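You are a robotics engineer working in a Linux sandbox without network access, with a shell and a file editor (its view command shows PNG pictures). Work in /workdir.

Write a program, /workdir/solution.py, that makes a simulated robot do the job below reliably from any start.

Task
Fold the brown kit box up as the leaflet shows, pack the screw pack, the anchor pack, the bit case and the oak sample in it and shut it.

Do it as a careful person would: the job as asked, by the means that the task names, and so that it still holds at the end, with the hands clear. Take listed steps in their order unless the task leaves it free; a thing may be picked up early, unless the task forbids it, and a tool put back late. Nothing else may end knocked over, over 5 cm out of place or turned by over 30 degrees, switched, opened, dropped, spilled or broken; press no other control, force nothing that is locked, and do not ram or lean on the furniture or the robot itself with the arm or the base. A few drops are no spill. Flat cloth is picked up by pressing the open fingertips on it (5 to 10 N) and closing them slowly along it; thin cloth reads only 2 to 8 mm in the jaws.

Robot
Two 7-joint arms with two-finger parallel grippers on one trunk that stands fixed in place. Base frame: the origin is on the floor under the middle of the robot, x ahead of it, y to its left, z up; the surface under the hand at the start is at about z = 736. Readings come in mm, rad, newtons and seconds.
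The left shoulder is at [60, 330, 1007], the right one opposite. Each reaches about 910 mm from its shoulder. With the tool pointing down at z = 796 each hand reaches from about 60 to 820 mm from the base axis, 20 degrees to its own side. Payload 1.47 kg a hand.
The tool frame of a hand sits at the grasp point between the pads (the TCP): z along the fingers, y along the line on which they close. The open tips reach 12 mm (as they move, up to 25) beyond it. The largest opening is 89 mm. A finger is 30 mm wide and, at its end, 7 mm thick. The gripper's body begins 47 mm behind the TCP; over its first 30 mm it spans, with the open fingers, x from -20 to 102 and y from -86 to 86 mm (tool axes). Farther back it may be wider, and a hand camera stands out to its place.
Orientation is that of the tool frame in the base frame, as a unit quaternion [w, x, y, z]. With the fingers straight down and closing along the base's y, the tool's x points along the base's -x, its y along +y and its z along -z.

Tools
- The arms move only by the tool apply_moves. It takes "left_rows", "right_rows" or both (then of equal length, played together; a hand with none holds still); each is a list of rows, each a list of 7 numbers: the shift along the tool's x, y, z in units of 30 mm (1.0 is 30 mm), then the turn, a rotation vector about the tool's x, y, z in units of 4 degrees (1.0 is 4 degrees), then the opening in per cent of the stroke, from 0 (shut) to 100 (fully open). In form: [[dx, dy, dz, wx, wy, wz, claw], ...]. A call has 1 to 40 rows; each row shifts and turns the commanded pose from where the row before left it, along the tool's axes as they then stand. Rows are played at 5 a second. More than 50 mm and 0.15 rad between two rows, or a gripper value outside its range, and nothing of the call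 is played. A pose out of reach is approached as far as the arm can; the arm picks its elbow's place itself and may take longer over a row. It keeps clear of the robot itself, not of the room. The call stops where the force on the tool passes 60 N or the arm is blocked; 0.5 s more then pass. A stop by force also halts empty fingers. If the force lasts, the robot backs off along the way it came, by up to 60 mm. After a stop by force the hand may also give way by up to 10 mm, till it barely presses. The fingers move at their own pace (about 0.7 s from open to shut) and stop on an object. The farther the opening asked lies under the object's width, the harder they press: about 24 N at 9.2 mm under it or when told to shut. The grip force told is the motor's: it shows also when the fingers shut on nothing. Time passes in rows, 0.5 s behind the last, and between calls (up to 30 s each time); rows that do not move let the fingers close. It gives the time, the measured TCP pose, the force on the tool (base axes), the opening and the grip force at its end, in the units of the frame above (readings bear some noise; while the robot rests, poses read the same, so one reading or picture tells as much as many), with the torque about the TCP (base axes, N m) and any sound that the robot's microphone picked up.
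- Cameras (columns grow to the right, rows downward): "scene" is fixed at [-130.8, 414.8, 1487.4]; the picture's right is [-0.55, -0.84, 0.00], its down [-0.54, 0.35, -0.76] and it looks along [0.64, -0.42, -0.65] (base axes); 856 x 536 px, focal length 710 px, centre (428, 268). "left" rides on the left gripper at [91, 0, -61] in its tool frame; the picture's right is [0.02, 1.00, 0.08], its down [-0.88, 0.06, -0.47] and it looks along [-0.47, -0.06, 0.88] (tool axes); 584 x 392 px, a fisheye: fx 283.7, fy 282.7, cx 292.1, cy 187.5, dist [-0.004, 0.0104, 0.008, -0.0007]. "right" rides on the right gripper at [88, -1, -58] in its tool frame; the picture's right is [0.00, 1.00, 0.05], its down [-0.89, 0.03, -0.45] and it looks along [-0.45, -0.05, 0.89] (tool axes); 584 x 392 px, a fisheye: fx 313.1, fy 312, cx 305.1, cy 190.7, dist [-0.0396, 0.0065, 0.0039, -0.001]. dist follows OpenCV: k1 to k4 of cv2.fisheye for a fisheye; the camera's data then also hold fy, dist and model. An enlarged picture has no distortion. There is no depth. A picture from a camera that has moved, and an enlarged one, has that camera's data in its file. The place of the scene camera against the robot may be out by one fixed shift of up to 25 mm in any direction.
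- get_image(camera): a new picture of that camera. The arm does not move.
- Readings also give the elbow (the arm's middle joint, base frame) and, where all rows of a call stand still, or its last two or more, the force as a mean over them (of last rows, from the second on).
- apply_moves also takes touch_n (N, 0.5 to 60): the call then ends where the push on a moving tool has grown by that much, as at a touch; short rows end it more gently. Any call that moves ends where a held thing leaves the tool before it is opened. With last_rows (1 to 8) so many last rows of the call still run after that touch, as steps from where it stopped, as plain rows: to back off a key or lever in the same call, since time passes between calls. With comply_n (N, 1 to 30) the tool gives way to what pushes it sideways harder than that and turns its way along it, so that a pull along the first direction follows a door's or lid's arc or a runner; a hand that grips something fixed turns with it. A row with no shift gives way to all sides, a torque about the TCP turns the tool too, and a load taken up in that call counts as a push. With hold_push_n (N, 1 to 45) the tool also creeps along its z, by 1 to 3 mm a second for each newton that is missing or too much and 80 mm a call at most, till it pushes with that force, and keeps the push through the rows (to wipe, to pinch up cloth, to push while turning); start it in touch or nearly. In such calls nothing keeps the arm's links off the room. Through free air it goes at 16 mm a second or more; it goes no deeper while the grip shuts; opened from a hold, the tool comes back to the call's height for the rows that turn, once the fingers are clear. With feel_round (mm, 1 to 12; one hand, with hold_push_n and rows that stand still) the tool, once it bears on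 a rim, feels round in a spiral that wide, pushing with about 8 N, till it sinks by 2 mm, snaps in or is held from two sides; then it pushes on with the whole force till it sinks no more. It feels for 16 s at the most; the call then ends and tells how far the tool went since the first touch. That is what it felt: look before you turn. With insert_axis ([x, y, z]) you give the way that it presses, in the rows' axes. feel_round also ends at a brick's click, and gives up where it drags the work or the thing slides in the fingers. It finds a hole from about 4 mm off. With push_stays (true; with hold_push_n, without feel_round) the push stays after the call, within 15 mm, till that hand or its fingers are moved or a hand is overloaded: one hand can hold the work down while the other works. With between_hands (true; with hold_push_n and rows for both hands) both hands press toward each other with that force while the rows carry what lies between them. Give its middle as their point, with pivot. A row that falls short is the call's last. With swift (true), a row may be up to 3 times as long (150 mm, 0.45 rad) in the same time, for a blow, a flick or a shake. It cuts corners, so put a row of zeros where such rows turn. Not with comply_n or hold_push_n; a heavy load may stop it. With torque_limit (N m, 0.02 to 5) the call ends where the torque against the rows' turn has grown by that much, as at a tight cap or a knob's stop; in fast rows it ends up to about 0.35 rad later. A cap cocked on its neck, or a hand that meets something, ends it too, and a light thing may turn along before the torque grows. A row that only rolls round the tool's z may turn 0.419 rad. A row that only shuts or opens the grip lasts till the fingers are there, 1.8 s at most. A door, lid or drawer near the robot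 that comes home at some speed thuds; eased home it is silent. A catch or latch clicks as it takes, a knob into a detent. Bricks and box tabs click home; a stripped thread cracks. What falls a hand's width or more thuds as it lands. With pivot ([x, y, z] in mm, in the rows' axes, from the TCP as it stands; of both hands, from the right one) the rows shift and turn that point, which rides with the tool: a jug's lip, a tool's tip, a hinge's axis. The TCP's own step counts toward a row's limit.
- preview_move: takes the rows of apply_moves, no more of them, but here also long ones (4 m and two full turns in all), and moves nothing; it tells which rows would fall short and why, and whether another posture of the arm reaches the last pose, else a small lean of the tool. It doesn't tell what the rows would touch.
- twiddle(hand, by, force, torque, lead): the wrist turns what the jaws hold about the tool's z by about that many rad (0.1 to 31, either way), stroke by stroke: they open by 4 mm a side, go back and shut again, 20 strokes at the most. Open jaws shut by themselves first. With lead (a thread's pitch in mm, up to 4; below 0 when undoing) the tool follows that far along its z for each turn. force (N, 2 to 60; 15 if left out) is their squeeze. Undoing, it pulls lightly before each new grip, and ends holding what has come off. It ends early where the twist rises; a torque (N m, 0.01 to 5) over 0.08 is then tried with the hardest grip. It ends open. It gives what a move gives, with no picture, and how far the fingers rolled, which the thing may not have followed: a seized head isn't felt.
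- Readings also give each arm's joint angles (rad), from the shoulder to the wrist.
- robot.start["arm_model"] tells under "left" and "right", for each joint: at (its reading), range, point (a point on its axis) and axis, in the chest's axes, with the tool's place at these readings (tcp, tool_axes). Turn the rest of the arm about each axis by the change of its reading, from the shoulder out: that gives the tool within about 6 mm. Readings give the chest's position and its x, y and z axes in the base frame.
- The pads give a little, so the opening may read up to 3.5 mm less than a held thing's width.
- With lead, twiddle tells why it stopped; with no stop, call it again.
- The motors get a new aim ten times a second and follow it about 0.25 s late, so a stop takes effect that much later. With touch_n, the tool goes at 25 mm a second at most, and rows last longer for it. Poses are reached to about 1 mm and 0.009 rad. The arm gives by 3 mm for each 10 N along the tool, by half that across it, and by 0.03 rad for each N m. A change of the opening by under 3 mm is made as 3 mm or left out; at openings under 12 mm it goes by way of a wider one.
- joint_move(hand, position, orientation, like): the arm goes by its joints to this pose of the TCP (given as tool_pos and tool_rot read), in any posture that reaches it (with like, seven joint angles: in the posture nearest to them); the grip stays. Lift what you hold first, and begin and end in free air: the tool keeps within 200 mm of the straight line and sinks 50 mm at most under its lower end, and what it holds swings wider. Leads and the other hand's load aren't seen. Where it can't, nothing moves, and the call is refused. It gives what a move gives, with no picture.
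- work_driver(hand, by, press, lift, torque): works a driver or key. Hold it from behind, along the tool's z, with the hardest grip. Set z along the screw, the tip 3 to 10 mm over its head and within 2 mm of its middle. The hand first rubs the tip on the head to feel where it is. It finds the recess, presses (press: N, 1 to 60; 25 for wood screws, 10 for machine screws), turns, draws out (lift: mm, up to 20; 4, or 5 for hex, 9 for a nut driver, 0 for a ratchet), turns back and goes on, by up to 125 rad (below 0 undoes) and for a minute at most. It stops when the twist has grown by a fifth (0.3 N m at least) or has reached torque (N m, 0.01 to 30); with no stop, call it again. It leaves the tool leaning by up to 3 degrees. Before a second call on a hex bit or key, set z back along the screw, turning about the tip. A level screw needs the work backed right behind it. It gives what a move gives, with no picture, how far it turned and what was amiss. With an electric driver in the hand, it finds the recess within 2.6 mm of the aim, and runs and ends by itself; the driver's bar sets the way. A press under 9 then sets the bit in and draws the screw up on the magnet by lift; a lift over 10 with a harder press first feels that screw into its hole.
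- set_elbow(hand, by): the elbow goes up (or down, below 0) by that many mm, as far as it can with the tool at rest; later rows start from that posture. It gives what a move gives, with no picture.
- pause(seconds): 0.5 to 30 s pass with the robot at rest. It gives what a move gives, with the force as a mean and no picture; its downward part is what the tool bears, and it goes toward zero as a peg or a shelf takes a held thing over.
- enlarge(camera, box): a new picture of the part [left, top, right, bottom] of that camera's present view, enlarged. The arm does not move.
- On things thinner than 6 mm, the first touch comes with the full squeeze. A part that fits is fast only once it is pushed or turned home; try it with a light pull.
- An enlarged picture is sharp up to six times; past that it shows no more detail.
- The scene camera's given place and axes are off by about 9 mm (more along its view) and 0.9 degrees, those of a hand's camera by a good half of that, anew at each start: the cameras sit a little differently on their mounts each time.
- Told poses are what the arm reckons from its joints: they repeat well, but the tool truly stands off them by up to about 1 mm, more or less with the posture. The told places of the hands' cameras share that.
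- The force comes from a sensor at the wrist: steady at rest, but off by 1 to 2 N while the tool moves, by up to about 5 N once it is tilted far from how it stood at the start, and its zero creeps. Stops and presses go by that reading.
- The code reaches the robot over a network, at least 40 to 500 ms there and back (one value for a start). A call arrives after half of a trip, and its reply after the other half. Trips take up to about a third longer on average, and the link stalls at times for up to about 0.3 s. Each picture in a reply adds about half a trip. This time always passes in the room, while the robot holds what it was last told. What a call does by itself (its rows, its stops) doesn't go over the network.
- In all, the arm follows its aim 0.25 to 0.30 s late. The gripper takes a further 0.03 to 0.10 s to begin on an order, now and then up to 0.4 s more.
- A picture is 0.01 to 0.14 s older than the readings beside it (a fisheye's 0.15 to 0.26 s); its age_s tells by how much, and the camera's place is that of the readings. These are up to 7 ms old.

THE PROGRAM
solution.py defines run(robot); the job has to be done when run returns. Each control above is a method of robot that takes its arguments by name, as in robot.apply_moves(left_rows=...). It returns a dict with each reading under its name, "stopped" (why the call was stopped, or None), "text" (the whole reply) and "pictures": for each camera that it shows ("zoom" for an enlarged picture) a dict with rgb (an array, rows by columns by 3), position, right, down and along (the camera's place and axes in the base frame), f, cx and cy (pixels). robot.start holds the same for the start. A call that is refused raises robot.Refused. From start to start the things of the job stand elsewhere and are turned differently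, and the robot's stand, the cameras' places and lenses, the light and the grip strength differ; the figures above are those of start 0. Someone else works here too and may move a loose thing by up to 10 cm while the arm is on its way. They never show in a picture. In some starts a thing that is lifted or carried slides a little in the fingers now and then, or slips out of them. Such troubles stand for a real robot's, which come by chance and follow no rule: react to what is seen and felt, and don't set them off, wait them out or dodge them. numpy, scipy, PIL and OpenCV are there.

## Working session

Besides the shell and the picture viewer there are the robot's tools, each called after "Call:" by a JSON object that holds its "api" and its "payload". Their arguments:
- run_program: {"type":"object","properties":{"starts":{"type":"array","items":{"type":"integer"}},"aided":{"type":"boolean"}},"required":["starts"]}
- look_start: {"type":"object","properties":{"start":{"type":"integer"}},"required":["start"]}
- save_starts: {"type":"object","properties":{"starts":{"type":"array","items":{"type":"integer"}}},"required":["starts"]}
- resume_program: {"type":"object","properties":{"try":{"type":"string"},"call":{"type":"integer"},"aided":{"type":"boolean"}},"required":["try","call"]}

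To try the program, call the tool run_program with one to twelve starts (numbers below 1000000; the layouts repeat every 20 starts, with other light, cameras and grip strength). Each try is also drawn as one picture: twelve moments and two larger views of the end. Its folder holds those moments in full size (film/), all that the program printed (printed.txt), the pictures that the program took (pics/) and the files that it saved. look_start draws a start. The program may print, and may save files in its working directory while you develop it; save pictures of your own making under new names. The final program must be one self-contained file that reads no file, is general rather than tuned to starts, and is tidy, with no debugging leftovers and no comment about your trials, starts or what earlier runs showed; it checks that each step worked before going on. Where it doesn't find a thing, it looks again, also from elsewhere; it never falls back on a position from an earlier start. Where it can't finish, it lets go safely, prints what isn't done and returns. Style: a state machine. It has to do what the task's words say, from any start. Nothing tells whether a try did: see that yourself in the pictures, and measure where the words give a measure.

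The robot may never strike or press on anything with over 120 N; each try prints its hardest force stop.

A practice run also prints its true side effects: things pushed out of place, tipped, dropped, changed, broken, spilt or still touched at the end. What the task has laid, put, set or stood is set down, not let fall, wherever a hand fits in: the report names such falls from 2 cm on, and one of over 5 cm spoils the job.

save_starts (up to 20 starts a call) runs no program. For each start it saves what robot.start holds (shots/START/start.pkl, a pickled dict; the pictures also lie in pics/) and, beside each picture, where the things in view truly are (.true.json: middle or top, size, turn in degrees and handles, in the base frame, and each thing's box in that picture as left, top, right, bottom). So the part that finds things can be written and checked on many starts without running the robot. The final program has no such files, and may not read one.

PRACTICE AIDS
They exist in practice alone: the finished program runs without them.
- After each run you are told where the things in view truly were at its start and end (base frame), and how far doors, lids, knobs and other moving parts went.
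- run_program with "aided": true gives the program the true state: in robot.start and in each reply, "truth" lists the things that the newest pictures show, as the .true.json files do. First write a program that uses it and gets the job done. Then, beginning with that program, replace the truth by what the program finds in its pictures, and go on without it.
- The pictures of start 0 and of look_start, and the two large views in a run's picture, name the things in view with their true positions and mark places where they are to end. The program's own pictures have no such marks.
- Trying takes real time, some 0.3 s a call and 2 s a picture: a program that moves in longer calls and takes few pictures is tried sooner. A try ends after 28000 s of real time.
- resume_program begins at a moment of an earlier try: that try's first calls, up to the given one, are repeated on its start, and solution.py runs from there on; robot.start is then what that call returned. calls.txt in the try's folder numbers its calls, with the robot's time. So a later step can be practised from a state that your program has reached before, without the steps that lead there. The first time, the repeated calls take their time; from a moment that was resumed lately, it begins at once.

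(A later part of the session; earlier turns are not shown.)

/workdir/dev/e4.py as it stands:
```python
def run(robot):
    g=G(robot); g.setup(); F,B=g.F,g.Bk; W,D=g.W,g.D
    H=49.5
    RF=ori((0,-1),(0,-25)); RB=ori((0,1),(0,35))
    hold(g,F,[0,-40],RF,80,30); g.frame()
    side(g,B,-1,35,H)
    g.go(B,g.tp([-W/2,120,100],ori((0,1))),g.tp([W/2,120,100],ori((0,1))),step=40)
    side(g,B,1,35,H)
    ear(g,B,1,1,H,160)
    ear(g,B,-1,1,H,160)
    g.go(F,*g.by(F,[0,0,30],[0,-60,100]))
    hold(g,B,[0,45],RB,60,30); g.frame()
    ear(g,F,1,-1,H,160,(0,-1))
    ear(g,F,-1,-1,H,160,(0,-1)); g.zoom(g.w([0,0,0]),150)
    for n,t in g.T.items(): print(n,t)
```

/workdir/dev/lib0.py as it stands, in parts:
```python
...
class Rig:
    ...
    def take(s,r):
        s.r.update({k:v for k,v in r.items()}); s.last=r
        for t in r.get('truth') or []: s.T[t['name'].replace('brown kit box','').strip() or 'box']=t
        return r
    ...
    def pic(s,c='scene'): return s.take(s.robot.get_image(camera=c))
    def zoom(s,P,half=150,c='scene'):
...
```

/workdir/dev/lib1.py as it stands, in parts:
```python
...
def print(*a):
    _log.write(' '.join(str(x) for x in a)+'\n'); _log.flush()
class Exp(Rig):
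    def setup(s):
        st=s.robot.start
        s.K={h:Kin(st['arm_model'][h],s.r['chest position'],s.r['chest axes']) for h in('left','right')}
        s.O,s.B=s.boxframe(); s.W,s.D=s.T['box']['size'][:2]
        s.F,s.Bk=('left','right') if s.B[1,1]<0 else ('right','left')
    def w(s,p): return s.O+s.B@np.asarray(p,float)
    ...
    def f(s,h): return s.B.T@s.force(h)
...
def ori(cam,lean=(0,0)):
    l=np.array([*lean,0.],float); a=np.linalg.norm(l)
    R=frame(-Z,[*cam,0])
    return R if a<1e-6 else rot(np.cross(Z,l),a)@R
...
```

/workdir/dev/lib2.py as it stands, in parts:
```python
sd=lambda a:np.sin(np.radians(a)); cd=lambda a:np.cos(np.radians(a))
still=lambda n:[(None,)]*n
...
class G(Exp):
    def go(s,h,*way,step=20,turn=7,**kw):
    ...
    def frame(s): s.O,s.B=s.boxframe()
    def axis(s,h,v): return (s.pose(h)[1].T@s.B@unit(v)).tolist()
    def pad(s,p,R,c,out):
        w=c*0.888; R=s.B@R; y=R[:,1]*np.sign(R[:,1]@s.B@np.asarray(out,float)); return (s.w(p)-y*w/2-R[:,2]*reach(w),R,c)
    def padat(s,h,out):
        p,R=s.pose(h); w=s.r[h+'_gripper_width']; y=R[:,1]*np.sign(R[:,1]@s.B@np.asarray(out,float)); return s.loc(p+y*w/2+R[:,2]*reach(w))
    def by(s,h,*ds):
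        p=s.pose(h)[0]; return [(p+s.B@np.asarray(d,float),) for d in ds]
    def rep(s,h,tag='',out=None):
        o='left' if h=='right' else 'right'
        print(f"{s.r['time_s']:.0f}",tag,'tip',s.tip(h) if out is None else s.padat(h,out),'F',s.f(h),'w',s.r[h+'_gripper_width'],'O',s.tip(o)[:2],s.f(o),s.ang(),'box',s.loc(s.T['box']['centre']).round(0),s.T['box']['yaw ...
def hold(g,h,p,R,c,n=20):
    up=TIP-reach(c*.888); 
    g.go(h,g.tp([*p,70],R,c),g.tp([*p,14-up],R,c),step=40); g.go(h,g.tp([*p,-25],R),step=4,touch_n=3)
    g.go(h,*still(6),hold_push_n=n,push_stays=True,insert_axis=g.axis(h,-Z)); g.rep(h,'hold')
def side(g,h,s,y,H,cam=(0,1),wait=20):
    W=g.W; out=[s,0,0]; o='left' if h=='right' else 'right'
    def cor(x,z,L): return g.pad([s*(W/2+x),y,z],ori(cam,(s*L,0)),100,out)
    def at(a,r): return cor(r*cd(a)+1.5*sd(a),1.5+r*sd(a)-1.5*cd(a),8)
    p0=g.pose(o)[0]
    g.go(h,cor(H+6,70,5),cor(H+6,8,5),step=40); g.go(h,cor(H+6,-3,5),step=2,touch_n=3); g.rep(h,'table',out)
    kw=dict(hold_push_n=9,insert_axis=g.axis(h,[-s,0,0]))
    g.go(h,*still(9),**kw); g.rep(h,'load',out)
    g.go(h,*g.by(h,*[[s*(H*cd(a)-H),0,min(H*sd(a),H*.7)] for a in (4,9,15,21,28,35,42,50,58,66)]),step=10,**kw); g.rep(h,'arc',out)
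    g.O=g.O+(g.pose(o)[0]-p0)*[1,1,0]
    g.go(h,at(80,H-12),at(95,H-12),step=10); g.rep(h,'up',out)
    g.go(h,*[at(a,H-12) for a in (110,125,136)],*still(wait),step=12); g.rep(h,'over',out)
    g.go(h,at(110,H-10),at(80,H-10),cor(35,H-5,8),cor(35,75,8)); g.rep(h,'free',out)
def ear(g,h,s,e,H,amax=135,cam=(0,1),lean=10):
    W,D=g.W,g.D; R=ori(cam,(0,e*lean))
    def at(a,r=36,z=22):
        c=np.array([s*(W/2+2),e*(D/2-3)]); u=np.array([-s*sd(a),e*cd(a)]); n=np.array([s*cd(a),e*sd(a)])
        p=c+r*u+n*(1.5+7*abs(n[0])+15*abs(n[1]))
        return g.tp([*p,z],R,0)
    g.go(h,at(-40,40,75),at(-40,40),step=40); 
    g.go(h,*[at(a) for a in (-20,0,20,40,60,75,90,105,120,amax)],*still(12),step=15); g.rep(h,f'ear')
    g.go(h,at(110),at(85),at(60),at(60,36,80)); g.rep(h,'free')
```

Call:
{"api": "resume_program", "payload": {"try": "015_start148", "call": 2, "aided": true}}

```text
start 148: the program ran to its end; ended at 105 s after 37 calls; force stops 0; side effects: kit box is still touched; picture: runs/019_start148/film.png
truly, at the start (base frame, mm): brown kit box middle [464.0, 28.0, 741.0], turned 180.0 degrees; screw pack middle [437.0, 307.0, 749.0], turned 26.0 degrees; brown kit box inside top [464.0, 26.0, 743.0], turned 180.0 degrees; anchor pack middle [544.0, -363.0, 750.0], turned -73.0 degrees; bit case middle [624.0, -342.0, 749.0], turned 81.0 degrees; oak sample middle [663.0, 338.0, 749.0], turned -96.0 degrees; brown kit box left lid wing middle [585.0, -173.0, 741.0], turned to 0.0 degrees (shut 90.0, open 0.0); leaflet middle [829.0, -150.0, 873.0], turned -97.0 degrees; brown kit box left back ear middle [595.0, -73.0, 741.0], turned to 0.0 degrees (shut 90.0, open 0.0); brown kit box lid flap middle [463.0, -261.0, 741.0],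 turned to 0.0 degrees (shut 90.0, open 0.0); brown kit box lid middle [463.0, -170.0, 741.0], turned to 0.0 degrees (shut 90.0, open 0.0); brown kit box inner wall middle [464.0, 184.0, 741.0], turned to -0.0 degrees (shut 90.0, open 0.0); brown kit box wall top middle [464.0, 157.0, 741.0], turned to -0.0 degrees (shut 90.0, open 0.0); brown kit box front wall middle [464.0, 129.0, 741.0], turned to -0.0 degrees (shut 90.0, open 0.0); brown kit box right front ear middle [332.0, 132.0, 741.0], turned to -0.0 degrees (shut 90.0, open 0.0); brown kit box back wall middle [463.0, -74.0, 741.0], turned to -0.0 degrees (shut 90.0, open 0.0)
truly, at the end (base frame, mm): brown kit box middle [476.0, 30.0, 741.0], turned -179.0 degrees; screw pack middle [437.0, 307.0, 749.0], turned 26.0 degrees; brown kit box inside top [476.0, 28.0, 743.0], turned -179.0 degrees; anchor pack middle [544.0, -363.0, 750.0], turned -73.0 degrees; bit case middle [624.0, -342.0, 749.0], turned 81.0 degrees; oak sample middle [663.0, 338.0, 749.0], turned -96.0 degrees; brown kit box back wall middle [478.0, -71.0, 742.0], turned to 0.1 degrees (shut 90.0, open 0.0); brown kit box right back ear middle [386.0, -46.0, 775.0], turned to 88.8 degrees (shut 90.0, open 0.0); brown kit box left front ear middle [605.0, 137.0, 746.0], turned to -0.0 degrees (shut 90.0, open 0.0); brown kit box right side middle [359.0, 27.0, 764.0], turned to 66.7 degrees (shut 90.0, open 0.0); brown kit box front wall middle [474.0, 131.0, 742.0], turned to 0.0 degrees (shut 90.0, open 0.0); brown kit box wall top middle [473.0, 159.0, 742.0], turned to -0.0 degrees (shut 90.0, open 0.0); brown kit box lid middle [481.0, -167.0, 742.0], turned to -0.1 degrees (shut 90.0, open 0.0); brown kit box left back ear middle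 [610.0, -67.0, 746.0], turned to 0.0 degrees (shut 90.0, open 0.0); brown kit box inner wall middle [472.0, 187.0, 742.0], turned to -0.0 degrees (shut 90.0, open 0.0); brown kit box left side middle [607.0, 33.0, 746.0], turned to 9.5 degrees (shut 90.0, open 0.0)
truly, parts that move: brown kit box left lid wing turns from 90 (shut) to 0 (open) degrees: 0 at the start, 0 to 0 on the way, 0 at the end; brown kit box left back ear turns from 90 (shut) to 0 (open) degrees: 0 at the start, 0 to 0 on the way, 0 at the end; brown kit box lid flap turns from 90 (shut) to 0 (open) degrees: 0 at the start, 0 to 0 on the way, 0 at the end; brown kit box lid turns from 90 (shut) to 0 (open) degrees: 0 at the start, -0.1 to 0 on the way, -0.1 at the end; brown kit box inner wall turns from 90 (shut) to 0 (open) degrees: -0 at the start, -0 to -0 on the way, -0 at the end; brown kit box wall top turns from 90 (shut) to 0 (open) degrees: -0 at the start, -0 to -0 on the way, -0 at the end; brown kit box front wall turns from 90 (shut) to 0 (open) degrees: -0 at the start, -0 to 0.1 on the way, 0 at the end; brown kit box right front ear turns from 90 (shut) to 0 (open) degrees: -0 at the start, -0 to 152.2 on the way, 84.8 at the end
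```

```bash
cd /workdir && d=$(dev/last); echo $d; cut -c1-330 $d/log.txt; ls $d/pics; tail -1 $d/calls.txt
```

```text
/workdir/runs/019_start148
16 hold tip [ -2.3 -37.8   1.5] F [ 5.9 -1.9 30.1] w 76.0 O [-106.8   60.4] [0.1 0.  0. ]  box [-2.  2.  1.] 180.0 0
21 table tip [-163.4   34.     0.4] F [-0.   0.2  1.5] w 88.7 O [ -0.4 -39.8] [ 5.9 -2.  30.3]  box [0. 0. 1.] 180.0 0
23 load tip [-154.5   36.4    1.9] F [-7.8  0.9  0.4] w 88.7 O [ -0.1 -39.3] [ 5.9 -1.4 30.2] ls=2 box [1. 0. 1.] 179.0 0
26 arc tip [-116.6   34.8   35.2] F [-0.1  0.1  0.2] w 88.7 O [  0.4 -39.2] [ 6.1 -1.3 30.1] ls=10 box [1. 0. 1.] 179.0 0
27 up tip [-105.6   35.5   38.9] F [-0.3 -0.  -0.1] w 88.7 O [ -0.2 -39.8] [ 5.9 -1.1 29.6] ls=10 box [ 1. -1.  1.] 179.0 0
32 over tip [-80.3  34.4  28.6] F [0.  0.  0.2] w 88.7 O [ -0.3 -39.8] [ 5.9 -1.2 29.9] ls=10 box [ 1. -1.  1.] 179.0 0
34 free tip [-142.2   35.4   74.4] F [0.1 0.2 0. ] w 88.7 O [ -0.3 -39.8] [ 5.6 -1.  29.5] ls=10 box [ 1. -1.  1.] 179.0 0
42 table tip [162.6  34.6  -3.7] F [-0.   0.3  0.3] w 88.7 O [ -0.6 -39.8] [ 5.6 -1.  29.6] ls=10 box [ 1. -1.  1.] 179.0 0
45 load tip [148.7  35.4  -4.6] F [7.4 0.8 0.7] w 89.3 O [ -4.9 -40.4] [ 1.2 -0.7 28.6] ls=10 box [-6. -1.  1.] -180.0 0
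47 arc tip [126.4  35.7  31.4] F [10.1  2.8  5. ] w 89.3 O [ -9.  -40.9] [-2.8 -1.1 28.2] ls=10 rs=47 box [-14.  -2.   1.] -179.0 0
49 up tip [101.   34.1  39.7] F [3.8 1.1 2.8] w 88.7 O [ -2.5 -39.9] [-2.7 -1.6 29.9] ls=10 rs=88 box [-8. -2.  1.] -179.0 0
54 over tip [79.3 33.8 30. ] F [1.4 0.2 3.8] w 89.3 O [ -2.5 -39.8] [-2.7 -1.5 29.8] ls=10 rs=126 box [-8. -2.  1.] -179.0 0
56 free tip [142.9  36.8  72.8] F [ 0.1  0.3 -0.2] w 88.7 O [ -2.5 -39.9] [-2.9 -1.5 29.7] ls=10 rs=71 box [-8. -2.  1.] -179.0 0
64 ear tip [84.1 43.9 22.6] F [0.2 0.3 0.5] w 0.0 O [ -2.4 -39.8] [-2.5 -1.7 29.8] ls=10 rbe=159 rs=65 box [-8. -2.  1.] -179.0 0
66 free tip [ 86.6 107.   80.4] F [ 0.5 -0.2  0.2] w 0.0 O [ -2.4 -39.7] [-3.  -1.7 29.4] ls=10 rbe=89 rs=65 box [-8. -2.  1.] -179.0 0
74 ear tip [-83.4  44.2  21.9] F [0.3 0.3 0.2] w 0.0 O [ -2.3 -39.7] [-2.3 -1.6 29.9] ls=10 rbe=89 rs=65 box [-7. -2.  1.] -179.0 0
76 free tip [-86.8 106.8  80.5] F [0.3 0.  0.1] w 0.0 O [ -2.3 -39.8] [-2.7 -1.6 29.7] ls=10 rs=65 box [-7. -2.  1.] -179.0 0
  REM ['stopped in row 3 (left hand): the held thing left the tool; the commanded pose is now the measured one']
84 hold tip [-3.1 43.2  8.7] F [ 6.7  3.4 31.8] w 56.3 O [ -2.1 -99.9] [-0.2  0.1 -0.1] ls=10 rbe=89 rs=65 box [-1. -2.  1.] -179.0 0
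91 ear tip [ 83.7 -43.4  22.8] F [-0.5 -0.4  0.1] w 0.0 O [-1.8 45.7] [ 5.4  2.4 29.3] ls=10 rbe=89 rfe=152 rs=67 box [-1. -1.  1.] -179.0 0
94 free tip [  86.6 -107.    79.7] F [-0.3 -0.1 -0.1] w 0.0 O [-1.9 45.6] [ 5.1  2.2 29.1] ls=10 rbe=89 rfe=85 rs=67 box [-1. -1.  1.] -179.0 0
102 ear tip [-84.5 -44.7  21.9] F [-0.3  0.   0.1] w 0.0 O [-2.2 45.3] [ 4.7  1.6 28.8] ls=10 rbe=89 rs=67 box [-2. -1.  1.] -179.0 0
105 free tip [ -87.  -107.    79.2] F [-0.3 -0.1  0. ] w 0.0 O [-2.3 45.2] [ 4.7  1.4 28.8] ls=10 rbe=89 rs=67 box [-2. -1.  1.] -179.0 0
box {'name': 'brown kit box', 'centre': [476.0, 30.0, 741.0], 'size': [214.0, 153.0, 3.0], 'yaw': -179.0, 'tilt': 0, 'foot_top_z': [740.0, 743.0]}
screw pack {'name': 'screw pack', 'centre': [437.0, 307.0, 749.0], 'size': [75.0, 48.0, 17.0], 'yaw': 26.0, 'tilt': 0, 'foot_top_z': [740.0, 757.0]}
inside {'name': 'brown kit box inside', 'top': [476.0, 28.0, 743.0], 'size': [188.0, 116.0], 'yaw': -179.0}
anchor pack {'name': 'anchor pack', 'centre': [544.0, -363.0, 750.0], 'size': [62.0, 41.0, 19.0], 'yaw': -73.0, 'tilt': 0, 'foot_top_z': [740.0, 759.0]}
bit case {'name': 'bit case', 'centre': [624.0, -342.0, 749.0], 'size': [112.0, 28.0, 17.0], 'yaw': 81.0, 'tilt': 0, 'foot_top_z': [740.0, 757.0]}
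oak sample {'name': 'oak sample', 'centre': [663.0, 338.0, 749.0], 'size': [70.0, 44.0, 18.0], 'yaw': -96.0, 'tilt': 0, 'foot_top_z': [740.0, 758.0]}
front wall {'name': 'brown kit box front wall', 'centre': [474.0, 131.0, 742.0], 'moves': 'turns', 'axis': [1.0, 0.02, 0.0], 'pivot': [474.0, 107.0, 742.0], 'now': 0.0, 'shut_open': [90.0, 0.0]}
wall top {'name': 'brown kit box wall top', 'centre': [473.0, 159.0, 742.0], 'moves': 'turns', 'axis': [1.0, 0.02, 0.0], 'pivot': [473.0, 156.0, 742.0], 'now': -0.0, 'shut_open': [90.0, 0.0]}
inner wall {'name': 'brown kit box inner wall', 'centre': [472.0, 187.0, 742.0], 'handles': [[472.0, 203.0, 742.0]], 'moves': 'turns', 'axis': [1.0, 0.02, 0.0], 'pivot': [473.0, 162.0, 742.0], 'now': -0.0, 'shut_open': [90.0, 0.0]}
left back ear {'name': 'brown kit box left back ear', 'centre': [610.0, -67.0, 746.0], 'handles': [[600.0, -89.0, 744.0]], 'moves': 'turns', 'axis': [-0.99, -0.02, -0.17], 'pivot': [610.0, -40.0, 746.0], 'now': 0.0, 'shut_open': [90.0, 0.0]}
left side {'name': 'brown kit box left side', 'centre': [607.0, 33.0, 746.0], 'moves': 'turns', 'axis': [0.02, -1.0, 0.0], 'pivot': [583.0, 33.0, 741.0], 'now': 9.5, 'shut_open': [90.0, 0.0]}
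left front ear {'name': 'brown kit box left front ear', 'centre': [605.0, 137.0, 746.0], 'handles': [[595.0, 161.0, 744.0]], 'moves': 'turns', 'axis': [0.99, 0.02, 0.17], 'pivot': [606.0, 107.0, 746.0], 'now': -0.0, 'shut_open': [90.0, 0.0]}
right side {'name': 'brown kit box right side', 'centre': [359.0, 27.0, 764.0], 'moves': 'turns', 'axis': [-0.02, 1.0, 0.0], 'pivot': [369.0, 28.0, 741.0], 'now': 66.7, 'shut_open': [90.0, 0.0]}
right front ear {'name': 'brown kit box right front ear', 'centre': [385.0, 104.0, 776.0], 'handles': [[408.0, 107.0, 781.0]], 'moves': 'turns', 'axis': [0.39, 0.01, -0.92], 'pivot': [357.0, 100.0, 765.0], 'now': 84.8, 'shut_open': [90.0, 0.0]}
back wall {'name': 'brown kit box back wall', 'centre': [478.0, -71.0, 742.0], 'moves': 'turns', 'axis': [-1.0, -0.02, 0.0], 'pivot': [478.0, -46.0, 741.0], 'now': 0.1, 'shut_open': [90.0, 0.0]}
left lid wing {'name': 'brown kit box left lid wing', 'centre': [598.0, -170.0, 742.0], 'handles': [[613.0, -181.0, 742.0]], 'moves': 'turns', 'axis': [0.02, -1.0, 0.0], 'pivot': [579.0, -167.0, 742.0], 'now': 0.0, 'shut_open': [90.0, 0.0]}
right back ear {'name': 'brown kit box right back ear', 'centre': [386.0, -46.0, 775.0], 'handles': [[407.0, -46.0, 779.0]], 'moves': 'turns', 'axis': [-0.39, -0.01, 0.92], 'pivot': [360.0, -46.0, 765.0], 'now': 88.8, 'shut_open': [90.0, 0.0]}
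lid {'name': 'brown kit box lid', 'centre': [481.0, -167.0, 742.0], 'moves': 'turns', 'axis': [-1.0, -0.02, 0.0], 'pivot': [479.0, -95.0, 742.0], 'now': -0.1, 'shut_open': [90.0, 0.0]}
right lid wing {'name': 'brown kit box right lid wing', 'centre': [363.0, -175.0, 742.0], 'handles': [[349.0, -186.0, 742.0]], 'moves': 'turns', 'axis': [-0.02, 1.0, 0.0], 'pivot': [381.0, -171.0, 741.0], 'now': 0.0, 'shut_open': [90.0, 0.0]}
051_scene.json
051_scene.png
052_zoom.json
052_zoom.png
39 105.2 s enlarge
```

```bash
cd /workdir && python3 - <<'EOF'
s=open('dev/lib2.py').read()
a=s.index('def side('); b=s.index('def ear(')
s=s[:a]+'''def side(g,h,s,y,H,cam=(0,1),wait=8):
    W=g.W; out=[s,0,0]
    def cor(x,z,L): return g.pad([s*(W/2+x),y,z],ori(cam,(s*L,0)),100,out)
    def at(a,r): return cor(r*cd(a)+1.5*sd(a),z0+1.5+r*sd(a)-1.5*cd(a),8)
    def arc(aa): return g.by(h,*[[s*(H*cd(a)-H*cd(aa[0])),0,H*(sd(a)-sd(aa[0]))] for a in aa[1:]])
    g.go(h,cor(H+6,70,5),cor(H+6,8,5),step=40); g.go(h,cor(H+6,-8,5),step=2,touch_n=3); g.rep(h,'table',out); z0=g.padat(h,out)[2]
    ax=g.axis(h,[-s,0,0])
    g.go(h,*g.by(h,[0,0,-1.5]),*still(8),hold_push_n=9,insert_axis=ax); g.rep(h,'load',out); x0=s*g.padat(h,out)[0]-W/2
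    g.go(h,*arc((0,4,9,15,21,28,35)),step=10,hold_push_n=7,insert_axis=ax); g.rep(h,'arc',out)
    g.go(h,*g.by(h,[s*22,0,0]));  g.go(h,cor(x0+5,z0+2,5)); g.rep(h,'back',out)
    g.go(h,*still(6),hold_push_n=7,insert_axis=ax); g.rep(h,'load2',out)
    g.O=g.O+g.B[:,0]*(g.padat(h,out)[0]-s*(W/2+H-2.5))
    g.go(h,*arc((10,17,25,33,41,49,57,65)),step=10,hold_push_n=5,insert_axis=ax); g.rep(h,'arc2',out)
    g.go(h,at(80,H-10),at(95,H-12),step=10); g.rep(h,'up',out)
    g.go(h,*[at(a,H-12) for a in (110,125,136)],step=12); g.rep(h,'over',out)
    g.go(h,at(137,H-12)); g.take(g.robot.pause(seconds=wait)); g.rep(h,'over',out)
    g.go(h,at(110,H-10),at(80,H-10),cor(35,H-5,8),cor(35,75,8)); g.rep(h,'free',out)
'''+s[b:]
open('dev/lib2.py','w').write(s)
s=open('dev/e4.py').read()
s=s.replace("    hold(g,F,[0,-40],RF,80,30); g.frame()\n","").replace("    for n,t in g.T.items(): print(n,t)\n","")
open('dev/e4.py','w').write(s)
EOF
head -7 runs/019*/calls.txt; dev/x dev/e4.py
```

```text
1 5.5 s joint_move
2 11.6 s joint_move
3 13.0 s apply_moves
4 14.3 s apply_moves
5 16.1 s apply_moves
6 18.6 s apply_moves
7 20.8 s apply_moves
```

Call:
{"api": "resume_program", "payload": {"try": "019_start148", "call": 5, "aided": true}}

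```text
start 148: the program ran to its end; ended at 128 s after 45 calls; force stops 0; side effects: kit box is still touched; picture: runs/020_start148/film.png
truly, at the start (base frame, mm): brown kit box middle [464.0, 28.0, 741.0], turned 180.0 degrees; screw pack middle [437.0, 307.0, 749.0], turned 26.0 degrees; brown kit box inside top [464.0, 26.0, 743.0], turned 180.0 degrees; anchor pack middle [544.0, -363.0, 750.0], turned -73.0 degrees; bit case middle [624.0, -342.0, 749.0], turned 81.0 degrees; oak sample middle [663.0, 338.0, 749.0], turned -96.0 degrees; brown kit box left lid wing middle [585.0, -173.0, 741.0], turned to 0.0 degrees (shut 90.0, open 0.0); leaflet middle [829.0, -150.0, 873.0], turned -97.0 degrees; brown kit box left back ear middle [595.0, -73.0, 741.0], turned to 0.0 degrees (shut 90.0, open 0.0); brown kit box lid flap middle [463.0, -261.0, 741.0], turned to 0.0 degrees (shut 90.0, open 0.0); brown kit box lid middle [463.0, -170.0, 741.0], turned to 0.0 degrees (shut 90.0, open 0.0); brown kit box inner wall middle [464.0, 184.0, 741.0], turned to -0.0 degrees (shut 90.0, open 0.0); brown kit box wall top middle [464.0, 157.0, 741.0], turned to -0.0 degrees (shut 90.0, open 0.0); brown kit box front wall middle [464.0, 129.0, 741.0], turned to -0.0 degrees (shut 90.0, open 0.0); brown kit box right front ear middle [332.0, 132.0, 741.0], turned to -0.0 degrees (shut 90.0, open 0.0); brown kit box back wall middle [463.0, -74.0, 741.0], turned to -0.0 degrees (shut 90.0, open 0.0)
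truly, at the end (base frame, mm): brown kit box middle [477.0, 32.0, 741.0], turned -179.0 degrees; screw pack middle [437.0, 307.0, 749.0], turned 26.0 degrees; brown kit box inside top [477.0, 30.0, 743.0], turned -179.0 degrees; anchor pack middle [544.0, -363.0, 750.0], turned -73.0 degrees; bit case middle [624.0, -342.0, 749.0], turned 81.0 degrees; oak sample middle [663.0, 338.0, 749.0], turned -96.0 degrees; brown kit box back wall middle [479.0, -69.0, 742.0], turned to 0.0 degrees (shut 90.0, open 0.0); brown kit box right back ear middle [391.0, -42.0, 773.0], turned to 91.3 degrees (shut 90.0, open 0.0); brown kit box left front ear middle [606.0, 139.0, 747.0], turned to 0.1 degrees (shut 90.0, open 0.0); brown kit box right side middle [363.0, 30.0, 765.0], turned to 73.7 degrees (shut 90.0, open 0.0); brown kit box front wall middle [475.0, 133.0, 742.0], turned to 0.3 degrees (shut 90.0, open 0.0); brown kit box wall top middle [474.0, 161.0, 742.0], turned to -0.0 degrees (shut 90.0, open 0.0); brown kit box lid middle [481.0, -165.0, 742.0], turned to -0.1 degrees (shut 90.0, open 0.0); brown kit box inner wall middle [474.0, 188.0, 742.0], turned to -0.0 degrees (shut 90.0, open 0.0); brown kit box left back ear middle [610.0, -66.0, 747.0], turned to -0.0 degrees (shut 90.0, open 0.0); brown kit box left side middle [608.0, 35.0, 747.0], turned to 12.8 degrees (shut 90.0, open 0.0)
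truly, parts that move: brown kit box left lid wing turns from 90 (shut) to 0 (open) degrees: 0 at the start, 0 to 0 on the way, 0 at the end; brown kit box left back ear turns from 90 (shut) to 0 (open) degrees: 0 at the start, 0 to 0 on the way, -0 at the end; brown kit box lid flap turns from 90 (shut) to 0 (open) degrees: 0 at the start, 0 to 0 on the way, 0 at the end; brown kit box lid turns from 90 (shut) to 0 (open) degrees: 0 at the start, -0.1 to 0 on the way, -0.1 at the end; brown kit box inner wall turns from 90 (shut) to 0 (open) degrees: -0 at the start, -0 to -0 on the way, -0 at the end; brown kit box wall top turns from 90 (shut) to 0 (open) degrees: -0 at the start, -0 to -0 on the way, -0 at the end; brown kit box front wall turns from 90 (shut) to 0 (open) degrees: -0 at the start, -0 to 0.9 on the way, 0.3 at the end; brown kit box right front ear turns from 90 (shut) to 0 (open) degrees: -0 at the start, -4.4 to 155.2 on the way, 86.5 at the end
```

```bash
cd /workdir && d=$(dev/last); echo $d; cut -c1-330 $d/log.txt; ls $d/pics; tail -1 $d/calls.txt
```

```text
/workdir/runs/020_start148
20 table tip [-163.2   34.3    0.5] F [0.6 0.  1.2] w 88.7 O [ -0.2 -40. ] [ 5.7 -1.8 30.1]  box [0. 0. 1.] 180.0 0
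23 load tip [-154.8   36.9    0.5] F [-8.7 -0.1  0. ] w 89.3 O [  0.1 -39.5] [ 5.9 -1.5 30.2]  box [1. 0. 1.] 179.0 0
24 arc tip [-144.7   34.8   25.9] F [ 0.1  0.1 -0.1] w 88.7 O [  0.1 -39.5] [ 5.7 -1.3 29.7] ls=5 box [1. 0. 1.] 179.0 0
27 back tip [-159.5   34.2    2. ] F [ 0.1 -0.1  0.1] w 88.7 O [  0.1 -39.5] [ 5.9 -1.6 30.1] ls=5 box [1. 0. 1.] 179.0 0
28 load2 tip [-154.2   34.2    5.1] F [-6.8 -1.1 -0.1] w 88.7 O [  0.1 -39.3] [ 6.1 -1.4 30.1] ls=8 box [1. 0. 1.] 179.0 0
31 arc2 tip [-132.8   34.    38.8] F [-0.1  0.1  0. ] w 88.7 O [  0.4 -39.1] [ 6.  -1.2 30. ] ls=13 box [1. 0. 1.] 179.0 0
32 up tip [-106.3   35.4   39.7] F [-0.2  0.2  0.3] w 88.7 O [  0.4 -39.1] [ 5.9 -1.1 29.8] ls=13 box [1. 0. 1.] 179.0 0
34 over tip [-80.8  34.8  28.5] F [-0.1  0.2  0.1] w 88.7 O [  0.4 -39.1] [ 5.9 -1.1 29.9] ls=13 box [1. 0. 1.] 179.0 0
43 over tip [-80.4  34.8  28.9] F [0.1 0.5 0.1] w 88.7 O [  0.1 -39.1] [ 5.7 -1.  29.8] ls=13 box [1. 0. 1.] 179.0 0
45 free tip [-141.9   35.4   74.5] F [ 0.1  0.  -0.1] w 88.7 O [  0.1 -39.1] [ 5.5 -1.  29.4] ls=13 box [1. 0. 1.] 179.0 0
53 table tip [161.8  34.8  -5.7] F [0.9 0.2 1.1] w 88.7 O [ -0.1 -39.1] [ 5.4 -0.9 29.5] ls=13 box [0. 0. 1.] 179.0 0
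55 load tip [150.9  35.7  -6.6] F [6.2 2.3 5.2] w 89.9 O [ -4.  -39.5] [ 1.7 -0.7 28.8] ls=13 box [-5. -0.  1.] 180.0 0
57 arc tip [141.6  36.5  18.5] F [ 4.4  0.2 -2.3] w 88.7 O [ -5.3 -39.3] [ 0.2  0.7 29.1] ls=13 rs=31 box [-7. -0.  1.] -180.0 0
60 back tip [155.3  34.7  -4.2] F [-0.   0.1  0.3] w 88.7 O [ -5.3 -39.3] [ 0.8  0.7 29.5] ls=13 rs=11 box [-7. -0.  1.] -180.0 0
62 load2 tip [149.3  34.6  -3.4] F [8.6 1.3 3.2] w 89.3 O [ -5.2 -39.3] [ 0.4  0.8 29. ] ls=13 rs=11 box [-7. -0.  1.] -180.0 0
64 arc2 tip [133.9  35.4  31.1] F [ 3.5  0.  -2. ] w 88.7 O [ -0.8 -39.3] [ 0.3  0.8 28.8] ls=13 rs=52 box [-3. -0.  1.] -180.0 0
65 up tip [105.5  34.1  35.8] F [4.4 0.2 3.4] w 89.3 O [ -1.3 -39.6] [-0.1  0.6 28.6] ls=13 rs=88 box [-4. -0.  1.] -180.0 0
66 over tip [80.4 34.3 24.8] F [ 3.3 -0.4  4.9] w 88.7 O [ -1.2 -39.6] [-0.1  0.8 28.2] ls=13 rbe=-1 rfe=-1 rs=135 box [-4. -0.  1.] -180.0 0
76 over tip [80.6 34.3 23.7] F [ 2.9 -0.3  6.2] w 89.3 O [ -1.2 -39.7] [-0.2  0.6 28.3] ls=13 rbe=-4 rfe=-4 rs=137 box [-4. -0.  1.] -180.0 0
78 free tip [141.7  37.1  71. ] F [-0.   0.4  0. ] w 88.7 O [ -1.2 -39.6] [-0.2  0.7 28.2] ls=13 rbe=-1 rfe=-1 rs=81 box [-4. -0.  1.] -180.0 0
86 ear tip [83.8 43.  22.5] F [-0.4 -0.1  0.7] w 0.0 O [ -5.6 -43.5] [-2.4 -5.2 30.5] fw=1 ls=13 rbe=164 rfe=-1 rs=68 box [-10.  -5.   1.] -179.0 0
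88 free tip [ 87.5 107.1  80. ] F [0.3 0.1 0.3] w 0.0 O [ -5.6 -43.5] [-2.2 -5.3 30.7] fw=1 ls=13 rbe=91 rfe=-1 rs=68 box [-10.  -5.   1.] -179.0 0
96 ear tip [-83.8  44.4  22.5] F [0.5 0.  0. ] w 0.0 O [ -5.5 -43.3] [-2.2 -5.1 30.6] fw=1 ls=13 rbe=91 rfe=-1 rs=68 box [-10.  -5.   1.] -179.0 0
99 free tip [-86.9 107.6  79. ] F [0.4 0.1 0.2] w 0.0 O [ -5.3 -43.2] [-2.3 -5.1 30.5] fw=1 ls=13 rfe=-1 rs=68 box [-10.  -5.   1.] -179.0 0
107 hold tip [-2.9 42.7  8.8] F [ 6.1  3.1 29.8] w 56.3 O [   3.  -101.6] [-0.4 -0.1  0. ] fw=1 ls=13 rbe=91 rfe=-1 rs=68 box [-4. -5.  1.] -179.0 0
114 ear tip [ 84.3 -44.2  22.2] F [-0.9 -0.2  0.2] w 0.0 O [ 1.4 47.2] [ 5.3  2.2 29.3] ls=13 rbe=91 rfe=155 rs=74 box [-1. -1.  1.] -179.0 0
117 free tip [  86.4 -107.3   79.5] F [-0.3  0.   0. ] w 0.0 O [ 1.3 47.1] [ 5.1  2.3 29.4] ls=13 rbe=91 rfe=86 rs=74 box [-2. -1.  1.] -179.0 0
125 ear tip [-83.2 -44.8  22.4] F [-0.3 -0.2  0.3] w 0.0 O [ 1.1 47. ] [ 4.4  0.9 28.2] ls=13 rbe=91 rs=74 box [-2. -1.  1.] -179.0 0
127 free tip [ -87.6 -107.2   79.8] F [-0.3  0.  -0.1] w 0.0 O [ 0.9 46.9] [ 5.3  1.3 30.2] ls=13 rbe=91 rs=74 box [-2. -1.  1.] -179.0 0
065_scene.json
065_scene.png
066_zoom.json
066_zoom.png
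50 127.5 s enlarge
```

```bash
cd /workdir && python3 - <<'EOF'
s=open('dev/lib2.py').read()
a=s.index('def side('); b=s.index('def ear(')
s=s[:a]+'''def side(g,h,s,y,H,cam=(0,1),wait=5):
    W=g.W; out=[s,0,0]
    def cor(x,z,L): return g.pad([s*(W/2+x),y,z],ori(cam,(s*L,0)),100,out)
    def at(a,r): return cor(r*cd(a)+1.5*sd(a),1.5+r*sd(a)-1.5*cd(a),8)
    def arc(aa): return g.by(h,*[[s*(H*cd(a)-H*cd(aa[0])),0,H*(sd(a)-sd(aa[0]))] for a in aa[1:]])
    g.go(h,cor(H+6,70,5),cor(H+6,8,5),step=40); x0=H+1
    for k in range(4):
        g.go(h,cor(x0+4,-2.5,5),step=4); g.rep(h,'table',out)
        ax=g.axis(h,[-s,0,0])
        g.go(h,*still(8),hold_push_n=12,insert_axis=ax); g.rep(h,'load',out); x0=s*g.padat(h,out)[0]-W/2
        g.go(h,*arc((0,4,9,15,21,28,35,41)),step=10,hold_push_n=11,insert_axis=ax); g.rep(h,'arc',out)
        ok=s*g.f(h)[0]>3
        g.go(h,*g.by(h,[s*22,0,0]),cor(x0+5,5,5)); g.rep(h,'back',out)
        if ok: break
    g.go(h,cor(x0+4,3,5)); g.go(h,*still(7),hold_push_n=6,insert_axis=ax); g.rep(h,'load2',out)
    g.O=g.O+g.B[:,0]*(g.padat(h,out)[0]-s*(W/2+H-3))
    g.go(h,*arc((14,20,27,34,41,49,57,65)),step=10,hold_push_n=6,insert_axis=ax); g.rep(h,'arc2',out)
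    g.go(h,at(80,H-10),at(95,H-12),step=10); g.rep(h,'up',out)
    g.go(h,*[at(a,H-12) for a in (110,122,132)],step=12); g.rep(h,'over',out)
    g.go(h,at(134,H-12)); g.take(g.robot.pause(seconds=wait)); g.rep(h,'over',out)
    g.go(h,at(110,H-10),at(80,H-10),cor(35,H-5,8),cor(35,75,8)); g.rep(h,'free',out)
'''+s[b:]
s=s.replace("R=ori(cam,(0,e*lean))","R=ori(cam,(s*5,e*lean))")
open('dev/lib2.py','w').write(s)
EOF
dev/x dev/e4.py
```

```text
(no output)
```

Call:
{"api": "resume_program", "payload": {"try": "019_start148", "call": 5, "aided": true}}

```text
start 148: the program ran to its end; ended at 120 s after 45 calls; force stops 0; side effects: kit box is still touched; picture: runs/021_start148/film.png
truly, at the start (base frame, mm): brown kit box middle [464.0, 28.0, 741.0], turned 180.0 degrees; screw pack middle [437.0, 307.0, 749.0], turned 26.0 degrees; brown kit box inside top [464.0, 26.0, 743.0], turned 180.0 degrees; anchor pack middle [544.0, -363.0, 750.0], turned -73.0 degrees; bit case middle [624.0, -342.0, 749.0], turned 81.0 degrees; oak sample middle [663.0, 338.0, 749.0], turned -96.0 degrees; brown kit box left lid wing middle [585.0, -173.0, 741.0], turned to 0.0 degrees (shut 90.0, open 0.0); leaflet middle [829.0, -150.0, 873.0], turned -97.0 degrees; brown kit box left back ear middle [595.0, -73.0, 741.0], turned to 0.0 degrees (shut 90.0, open 0.0); brown kit box lid flap middle [463.0, -261.0, 741.0], turned to 0.0 degrees (shut 90.0, open 0.0); brown kit box lid middle [463.0, -170.0, 741.0], turned to 0.0 degrees (shut 90.0, open 0.0); brown kit box inner wall middle [464.0, 184.0, 741.0], turned to -0.0 degrees (shut 90.0, open 0.0); brown kit box wall top middle [464.0, 157.0, 741.0], turned to -0.0 degrees (shut 90.0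, open 0.0); brown kit box front wall middle [464.0, 129.0, 741.0], turned to -0.0 degrees (shut 90.0, open 0.0); brown kit box right front ear middle [332.0, 132.0, 741.0], turned to -0.0 degrees (shut 90.0, open 0.0); brown kit box back wall middle [463.0, -74.0, 741.0], turned to -0.0 degrees (shut 90.0, open 0.0)
truly, at the end (base frame, mm): brown kit box middle [476.0, 32.0, 741.0], turned -178.0 degrees; screw pack middle [437.0, 307.0, 749.0], turned 26.0 degrees; brown kit box inside top [476.0, 30.0, 743.0], turned -178.0 degrees; anchor pack middle [544.0, -363.0, 750.0], turned -73.0 degrees; bit case middle [624.0, -342.0, 749.0], turned 81.0 degrees; oak sample middle [663.0, 338.0, 749.0], turned -96.0 degrees; brown kit box back wall middle [480.0, -69.0, 742.0], turned to 0.0 degrees (shut 90.0, open 0.0); brown kit box left front ear middle [560.0, 111.0, 774.0], turned to 85.1 degrees (shut 90.0, open 0.0); brown kit box left back ear middle [568.0, -43.0, 773.0], turned to 79.7 degrees (shut 90.0, open 0.0); brown kit box right back ear middle [390.0, -45.0, 774.0], turned to 88.8 degrees (shut 90.0, open 0.0); brown kit box left side middle [591.0, 36.0, 765.0], turned to 71.7 degrees (shut 90.0, open 0.0); brown kit box right side middle [361.0, 28.0, 765.0], turned to 70.7 degrees (shut 90.0, open 0.0); brown kit box front wall middle [473.0, 133.0, 742.0], turned to 0.2 degrees (shut 90.0, open 0.0); brown kit box wall top middle [472.0, 161.0, 742.0], turned to -0.0 degrees (shut 90.0, open 0.0); brown kit box lid middle [483.0, -165.0, 742.0], turned to -0.0 degrees (shut 90.0, open 0.0); brown kit box inner wall middle [471.0, 188.0, 742.0], turned to -0.0 degrees (shut 90.0, open 0.0)
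truly, parts that move: brown kit box left lid wing turns from 90 (shut) to 0 (open) degrees: 0 at the start, 0 to 0 on the way, 0 at the end; brown kit box left back ear turns from 90 (shut) to 0 (open) degrees: 0 at the start, 0 to 143.5 on the way, 79.7 at the end; brown kit box lid flap turns from 90 (shut) to 0 (open) degrees: 0 at the start, 0 to 0 on the way, 0 at the end; brown kit box lid turns from 90 (shut) to 0 (open) degrees: 0 at the start, 0 to 0 on the way, -0 at the end; brown kit box inner wall turns from 90 (shut) to 0 (open) degrees: -0 at the start, -0 to -0 on the way, -0 at the end; brown kit box wall top turns from 90 (shut) to 0 (open) degrees: -0 at the start, -0 to -0 on the way, -0 at the end; brown kit box front wall turns from 90 (shut) to 0 (open) degrees: -0 at the start, -0 to 0.3 on the way, 0.2 at the end; brown kit box right front ear turns from 90 (shut) to 0 (open) degrees: -0 at the start, -0 to 154.4 on the way, 86.1 at the end
```

```bash
cd /workdir && d=$(dev/last); echo $d; cut -c1-330 $d/log.txt; ls $d/pics; tail -1 $d/calls.txt
```

```text
/workdir/runs/021_start148
19 table tip [-162.9   34.4    0.3] F [-0.2  0.7  3.3] w 89.3 O [ -0.2 -40. ] [ 5.6 -1.9 30.1]  box [0. 0. 1.] 180.0 0
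22 load tip [-153.8   37.4    0.7] F [-11.3   0.4  -0.3] w 89.3 O [  0.6 -38.9] [ 6.5 -1.4 30.6]  box [1. 0. 1.] 179.0 0
24 arc tip [-142.4   37.3   31.9] F [-6.9  1.7  0.1] w 89.3 O [  0.8 -38.9] [ 6.7 -1.5 30.5] ls=39 box [2. 0. 1.] 179.0 0
25 back tip [-152.9   32.     2.6] F [-0.5  0.1  0.2] w 88.7 O [  0.3 -38.9] [ 6.1 -1.2 30.2] ls=14 box [1. 1. 1.] 179.0 0
28 load2 tip [-151.9   35.3    6.9] F [-6.  -0.4  0.8] w 88.7 O [  0.3 -38.9] [ 6.  -1.2 30. ] ls=17 box [1. 1. 1.] 179.0 0
30 arc2 tip [-131.8   35.3   35.6] F [-3.3 -1.1 -1.8] w 88.7 O [ -1.3 -38.9] [ 6.  -1.1 30. ] ls=60 box [-1.  1.  1.] 179.0 0
32 up tip [-107.2   34.6   42.8] F [-3.4 -0.4  2. ] w 88.7 O [ -1.3 -38.9] [ 5.8 -0.9 29.7] ls=92 box [-1.  1.  1.] 179.0 0
33 over tip [-81.5  34.7  31. ] F [-1.2  0.3  3.9] w 88.7 O [ -1.3 -38.9] [ 5.8 -1.  29.6] ls=132 box [-1.  1.  1.] 179.0 0
40 over tip [-81.8  34.9  29.5] F [-1.  -0.3  3.7] w 89.3 O [ -1.4 -38.8] [ 5.8 -0.7 29.8] ls=134 box [-1.  1.  1.] 179.0 0
42 free tip [-141.1   36.    70.9] F [0.1 0.1 0.2] w 88.7 O [ -1.4 -38.8] [ 5.6 -0.8 29.5] ls=78 box [-1.  1.  1.] 179.0 0
48 table tip [161.4  34.8  -1.8] F [0.1 0.2 0. ] w 88.7 O [ -1.5 -38.9] [ 5.7 -0.9 29.8] ls=78 box [-1.  1.  1.] 179.0 0
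50 load tip [147.7  35.3  -2.9] F [11.3  1.6  2. ] w 89.3 O [ -6.3 -39.7] [ 2. -1. 30.] ls=78 box [-8. -1.  1.] -180.0 0
52 arc tip [131.9  36.2  28.8] F [ 5.   1.3 -1.1] w 88.7 O [ -9.1 -39.9] [-1.1  0.6 29.3] ls=78 rs=40 box [-13.  -1.   1.] -179.0 0
54 back tip [149.2  33.6   6.6] F [0.1 0.3 0.1] w 88.7 O [ -9.  -39.8] [-0.7  0.3 29.8] ls=78 rs=15 box [-13.  -1.   1.] -179.0 0
58 load2 tip [140.6  34.9   2.5] F [6.5 0.  1.6] w 88.7 O [ -9.1 -39.9] [-1.   0.3 29.4] ls=78 rs=14 box [-13.  -1.   1.] -179.0 0
60 arc2 tip [132.7  35.5  34.4] F [ 2.8 -0.8 -2.3] w 88.7 O [  3.8 -39.8] [-0.9  0.1 29.6] ls=78 rs=59 box [ 0. -1.  1.] -179.0 0
61 up tip [104.8  34.9  41.3] F [3.4 0.9 2.2] w 88.7 O [  3.8 -39.8] [-0.9  0.1 29.6] ls=78 rs=95 box [ 0. -1.  1.] -179.0 0
63 over tip [82.1 34.3 31.6] F [1.8 1.  2.9] w 88.7 O [  3.8 -39.8] [-0.7  0.1 29.9] ls=78 rs=130 box [ 0. -1.  1.] -179.0 0
69 over tip [81.4 34.3 29.9] F [ 0.8 -0.1  3.3] w 89.3 O [  3.8 -39.8] [-0.9  0.1 29.5] ls=78 rs=134 box [ 0. -1.  1.] -179.0 0
71 free tip [143.1  36.1  72.5] F [-0.   0.2 -0.2] w 88.7 O [  3.8 -39.8] [-1.   0.4 29.5] ls=78 rs=78 box [ 0. -1.  1.] -179.0 0
78 ear tip [84.5 43.6 22.7] F [-0.   0.4  0.7] w 0.0 O [  0.2 -44. ] [-3.6 -5.2 29.3] ls=78 rbe=159 rs=67 box [-6. -6.  1.] -178.0 0
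81 free tip [ 85.9 107.7  79.1] F [0.5 0.1 0.1] w 0.0 O [  0.2 -44. ] [-3.9 -5.2 28.9] ls=78 rbe=89 rs=67 box [-6. -6.  1.] -178.0 0
89 ear tip [-83.6  44.5  21.8] F [0.7 0.5 0.5] w 0.0 O [  0.8 -42.8] [-3.  -4.8 29.4] lbe=144 ls=75 rbe=89 rs=67 box [-5. -5.  1.] -179.0 0
91 free tip [-87.9 107.6  80.3] F [0.6 0.1 0.1] w 0.0 O [  0.8 -42.8] [-3.  -4.6 29.3] lbe=80 ls=74 rs=67 box [-5. -5.  1.] -179.0 0
98 hold tip [-2.3 43.5  8.7] F [ 6.5  3.2 30.2] w 56.3 O [   9.  -101.2] [-0.3 -0.   0. ] lbe=80 ls=74 rbe=89 rs=67 box [ 2. -5.  1.] -178.0 0
106 ear tip [ 84.2 -44.   22.3] F [-0.9 -0.3  0.4] w 0.0 O [-3.8 48.2] [ 5.3  1.9 29.7] lbe=80 ls=74 rbe=89 rfe=154 rs=71 box [-1.  0.  1.] -178.0 0
109 free tip [  86.9 -105.7   79.6] F [-0.3  0.   0. ] w 0.0 O [-3.9 48.1] [ 5.1  1.8 29.7] lbe=80 ls=74 rbe=89 rfe=86 rs=71 box [-1. -1.  1.] -178.0 0
117 ear tip [-84.1 -44.   22.4] F [ 0.1 -0.1  0.4] w 0.0 O [-4.2 47.9] [ 4.6  1.3 29.2] lbe=80 lfe=153 ls=72 rbe=89 rs=71 box [-1. -1.  1.] -178.0 0
119 free tip [ -86.3 -107.2   80.1] F [-0.3 -0.2  0. ] w 0.0 O [-4.3 47.9] [ 4.2  1.4 28.8] lbe=80 lfe=85 ls=72 rbe=89 rs=71 box [-1. -1.  1.] -178.0 0
066_scene.json
066_scene.png
067_zoom.json
067_zoom.png
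50 119.5 s enlarge
```

```bash
cd /workdir && cat > dev/e5.py <<'EOF'
def run(robot):
    g=G(robot); g.pic(); g.setup(); F,B=g.F,g.Bk; W,D=g.W,g.D
    H=49.5; L=2*H+5; out=[0,-1,0]; h=F; c=50
    def cor(y,z,l=10): return g.pad([0,-D/2-y,z],ori((-1,0),(0,-l)),c,out)
    def arc(aa): return g.by(h,*[[0,-(L*cd(a)-L*cd(aa[0])),L*(sd(a)-sd(aa[0]))] for a in aa[1:]])
    g.go(h,cor(L+10,90),cor(L+10,8),step=40)
    g.go(h,cor(L+8,-2.5),step=4); g.rep(h,'table',out); g.pic(F)
    ax=g.axis(h,[0,1,0])
    g.go(h,*still(8),hold_push_n=10,insert_axis=ax); g.rep(h,'load',out)
    g.go(h,*arc((0,2,5,9,14,20,26,32)),step=15,hold_push_n=8,insert_axis=ax); g.rep(h,'arc',out)
    g.go(h,*g.by(h,[0,-25,0])); g.rep(h,'back',out)
    g.zoom(g.w([0,-60,0]),150)
    g.go(h,cor(L+4,6)); g.go(h,*still(7),hold_push_n=5,insert_axis=ax); g.rep(h,'load2',out)
    g.go(h,*arc((10,16,22,28,34,41,48,55,62)),step=20,hold_push_n=4,insert_axis=ax); g.rep(h,'arc2',out)
    def at(a,r): return cor(r*cd(a)+1.5*sd(a),1.5+r*sd(a)-1.5*cd(a))
    for a in (75,88,95): g.go(h,at(a,L-14),step=10); g.rep(h,f'up{a}',out)
    g.zoom(g.w([0,-60,0]),150)
    def roll(a,r=38): return cor(-r*sd(a),H+r*cd(a))
    for a in (30,50,70,90,110): g.go(h,roll(a),step=10); g.rep(h,f'roll{a}',out)
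    g.zoom(g.w([0,-60,0]),150); g.pic(F); g.pic(B)
EOF
dev/x dev/e5.py
```

```text
(no output)
```

Call:
{"api": "resume_program", "payload": {"try": "021_start148", "call": 48, "aided": true}}

```text
start 148: the program ran to its end; ended at 147 s after 24 calls; force stops 0; side effects: kit box is still touched; picture: runs/022_start148/film.png
truly, at the start (base frame, mm): brown kit box middle [464.0, 28.0, 741.0], turned 180.0 degrees; screw pack middle [437.0, 307.0, 749.0], turned 26.0 degrees; brown kit box inside top [464.0, 26.0, 743.0], turned 180.0 degrees; anchor pack middle [544.0, -363.0, 750.0], turned -73.0 degrees; bit case middle [624.0, -342.0, 749.0], turned 81.0 degrees; oak sample middle [663.0, 338.0, 749.0], turned -96.0 degrees; brown kit box left lid wing middle [585.0, -173.0, 741.0], turned to 0.0 degrees (shut 90.0, open 0.0); leaflet middle [829.0, -150.0, 873.0], turned -97.0 degrees; brown kit box left back ear middle [595.0, -73.0, 741.0], turned to 0.0 degrees (shut 90.0, open 0.0); brown kit box lid flap middle [463.0, -261.0, 741.0], turned to 0.0 degrees (shut 90.0, open 0.0); brown kit box lid middle [463.0, -170.0, 741.0], turned to 0.0 degrees (shut 90.0, open 0.0); brown kit box inner wall middle [464.0, 184.0, 741.0], turned to -0.0 degrees (shut 90.0, open 0.0); brown kit box wall top middle [464.0, 157.0, 741.0], turned to -0.0 degrees (shut 90.0, open 0.0); brown kit box front wall middle [464.0, 129.0, 741.0], turned to -0.0 degrees (shut 90.0, open 0.0); brown kit box right front ear middle [332.0, 132.0, 741.0], turned to -0.0 degrees (shut 90.0, open 0.0); brown kit box back wall middle [463.0, -74.0, 741.0], turned to -0.0 degrees (shut 90.0, open 0.0)
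truly, at the end (base frame, mm): brown kit box middle [477.0, 32.0, 741.0], turned -178.0 degrees; screw pack middle [437.0, 307.0, 749.0], turned 26.0 degrees; brown kit box inside top [478.0, 30.0, 743.0], turned -178.0 degrees; anchor pack middle [544.0, -363.0, 750.0], turned -73.0 degrees; bit case middle [624.0, -342.0, 749.0], turned 81.0 degrees; oak sample middle [663.0, 338.0, 749.0], turned -96.0 degrees; brown kit box back wall middle [481.0, -69.0, 742.0], turned to 0.0 degrees (shut 90.0, open 0.0); brown kit box left back ear middle [570.0, -43.0, 773.0], turned to 79.7 degrees (shut 90.0, open 0.0); brown kit box right back ear middle [391.0, -45.0, 774.0], turned to 88.8 degrees (shut 90.0, open 0.0); brown kit box front wall middle [474.0, 133.0, 742.0], turned to 0.3 degrees (shut 90.0, open 0.0); brown kit box right front ear middle [388.0, 104.0, 775.0], turned to 86.0 degrees (shut 90.0, open 0.0); brown kit box left front ear middle [560.0, 111.0, 774.0], turned to 85.1 degrees (shut 90.0, open 0.0); brown kit box right side middle [362.0, 28.0, 765.0], turned to 70.7 degrees (shut 90.0, open 0.0); brown kit box wall top middle [472.0, 161.0, 742.0], turned to -0.0 degrees (shut 90.0, open 0.0); brown kit box left side middle [592.0, 37.0, 765.0], turned to 71.7 degrees (shut 90.0, open 0.0); brown kit box lid middle [485.0, -165.0, 742.0], turned to -0.0 degrees (shut 90.0, open 0.0)
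truly, parts that move: brown kit box left lid wing turns from 90 (shut) to 0 (open) degrees: 0 at the start, 0 to 0 on the way, 0 at the end; brown kit box left back ear turns from 90 (shut) to 0 (open) degrees: 0 at the start, 0 to 143.5 on the way, 79.7 at the end; brown kit box lid flap turns from 90 (shut) to 0 (open) degrees: 0 at the start, 0 to 0 on the way, 0 at the end; brown kit box lid turns from 90 (shut) to 0 (open) degrees: 0 at the start, 0 to 0 on the way, -0 at the end; brown kit box inner wall turns from 90 (shut) to 0 (open) degrees: -0 at the start, -0 to 0.2 on the way, 0.2 at the end; brown kit box wall top turns from 90 (shut) to 0 (open) degrees: -0 at the start, -0 to -0 on the way, -0 at the end; brown kit box front wall turns from 90 (shut) to 0 (open) degrees: -0 at the start, -0 to 0.3 on the way, 0.3 at the end; brown kit box right front ear turns from 90 (shut) to 0 (open) degrees: -0 at the start, -0 to 154.4 on the way, 86 at the end
```

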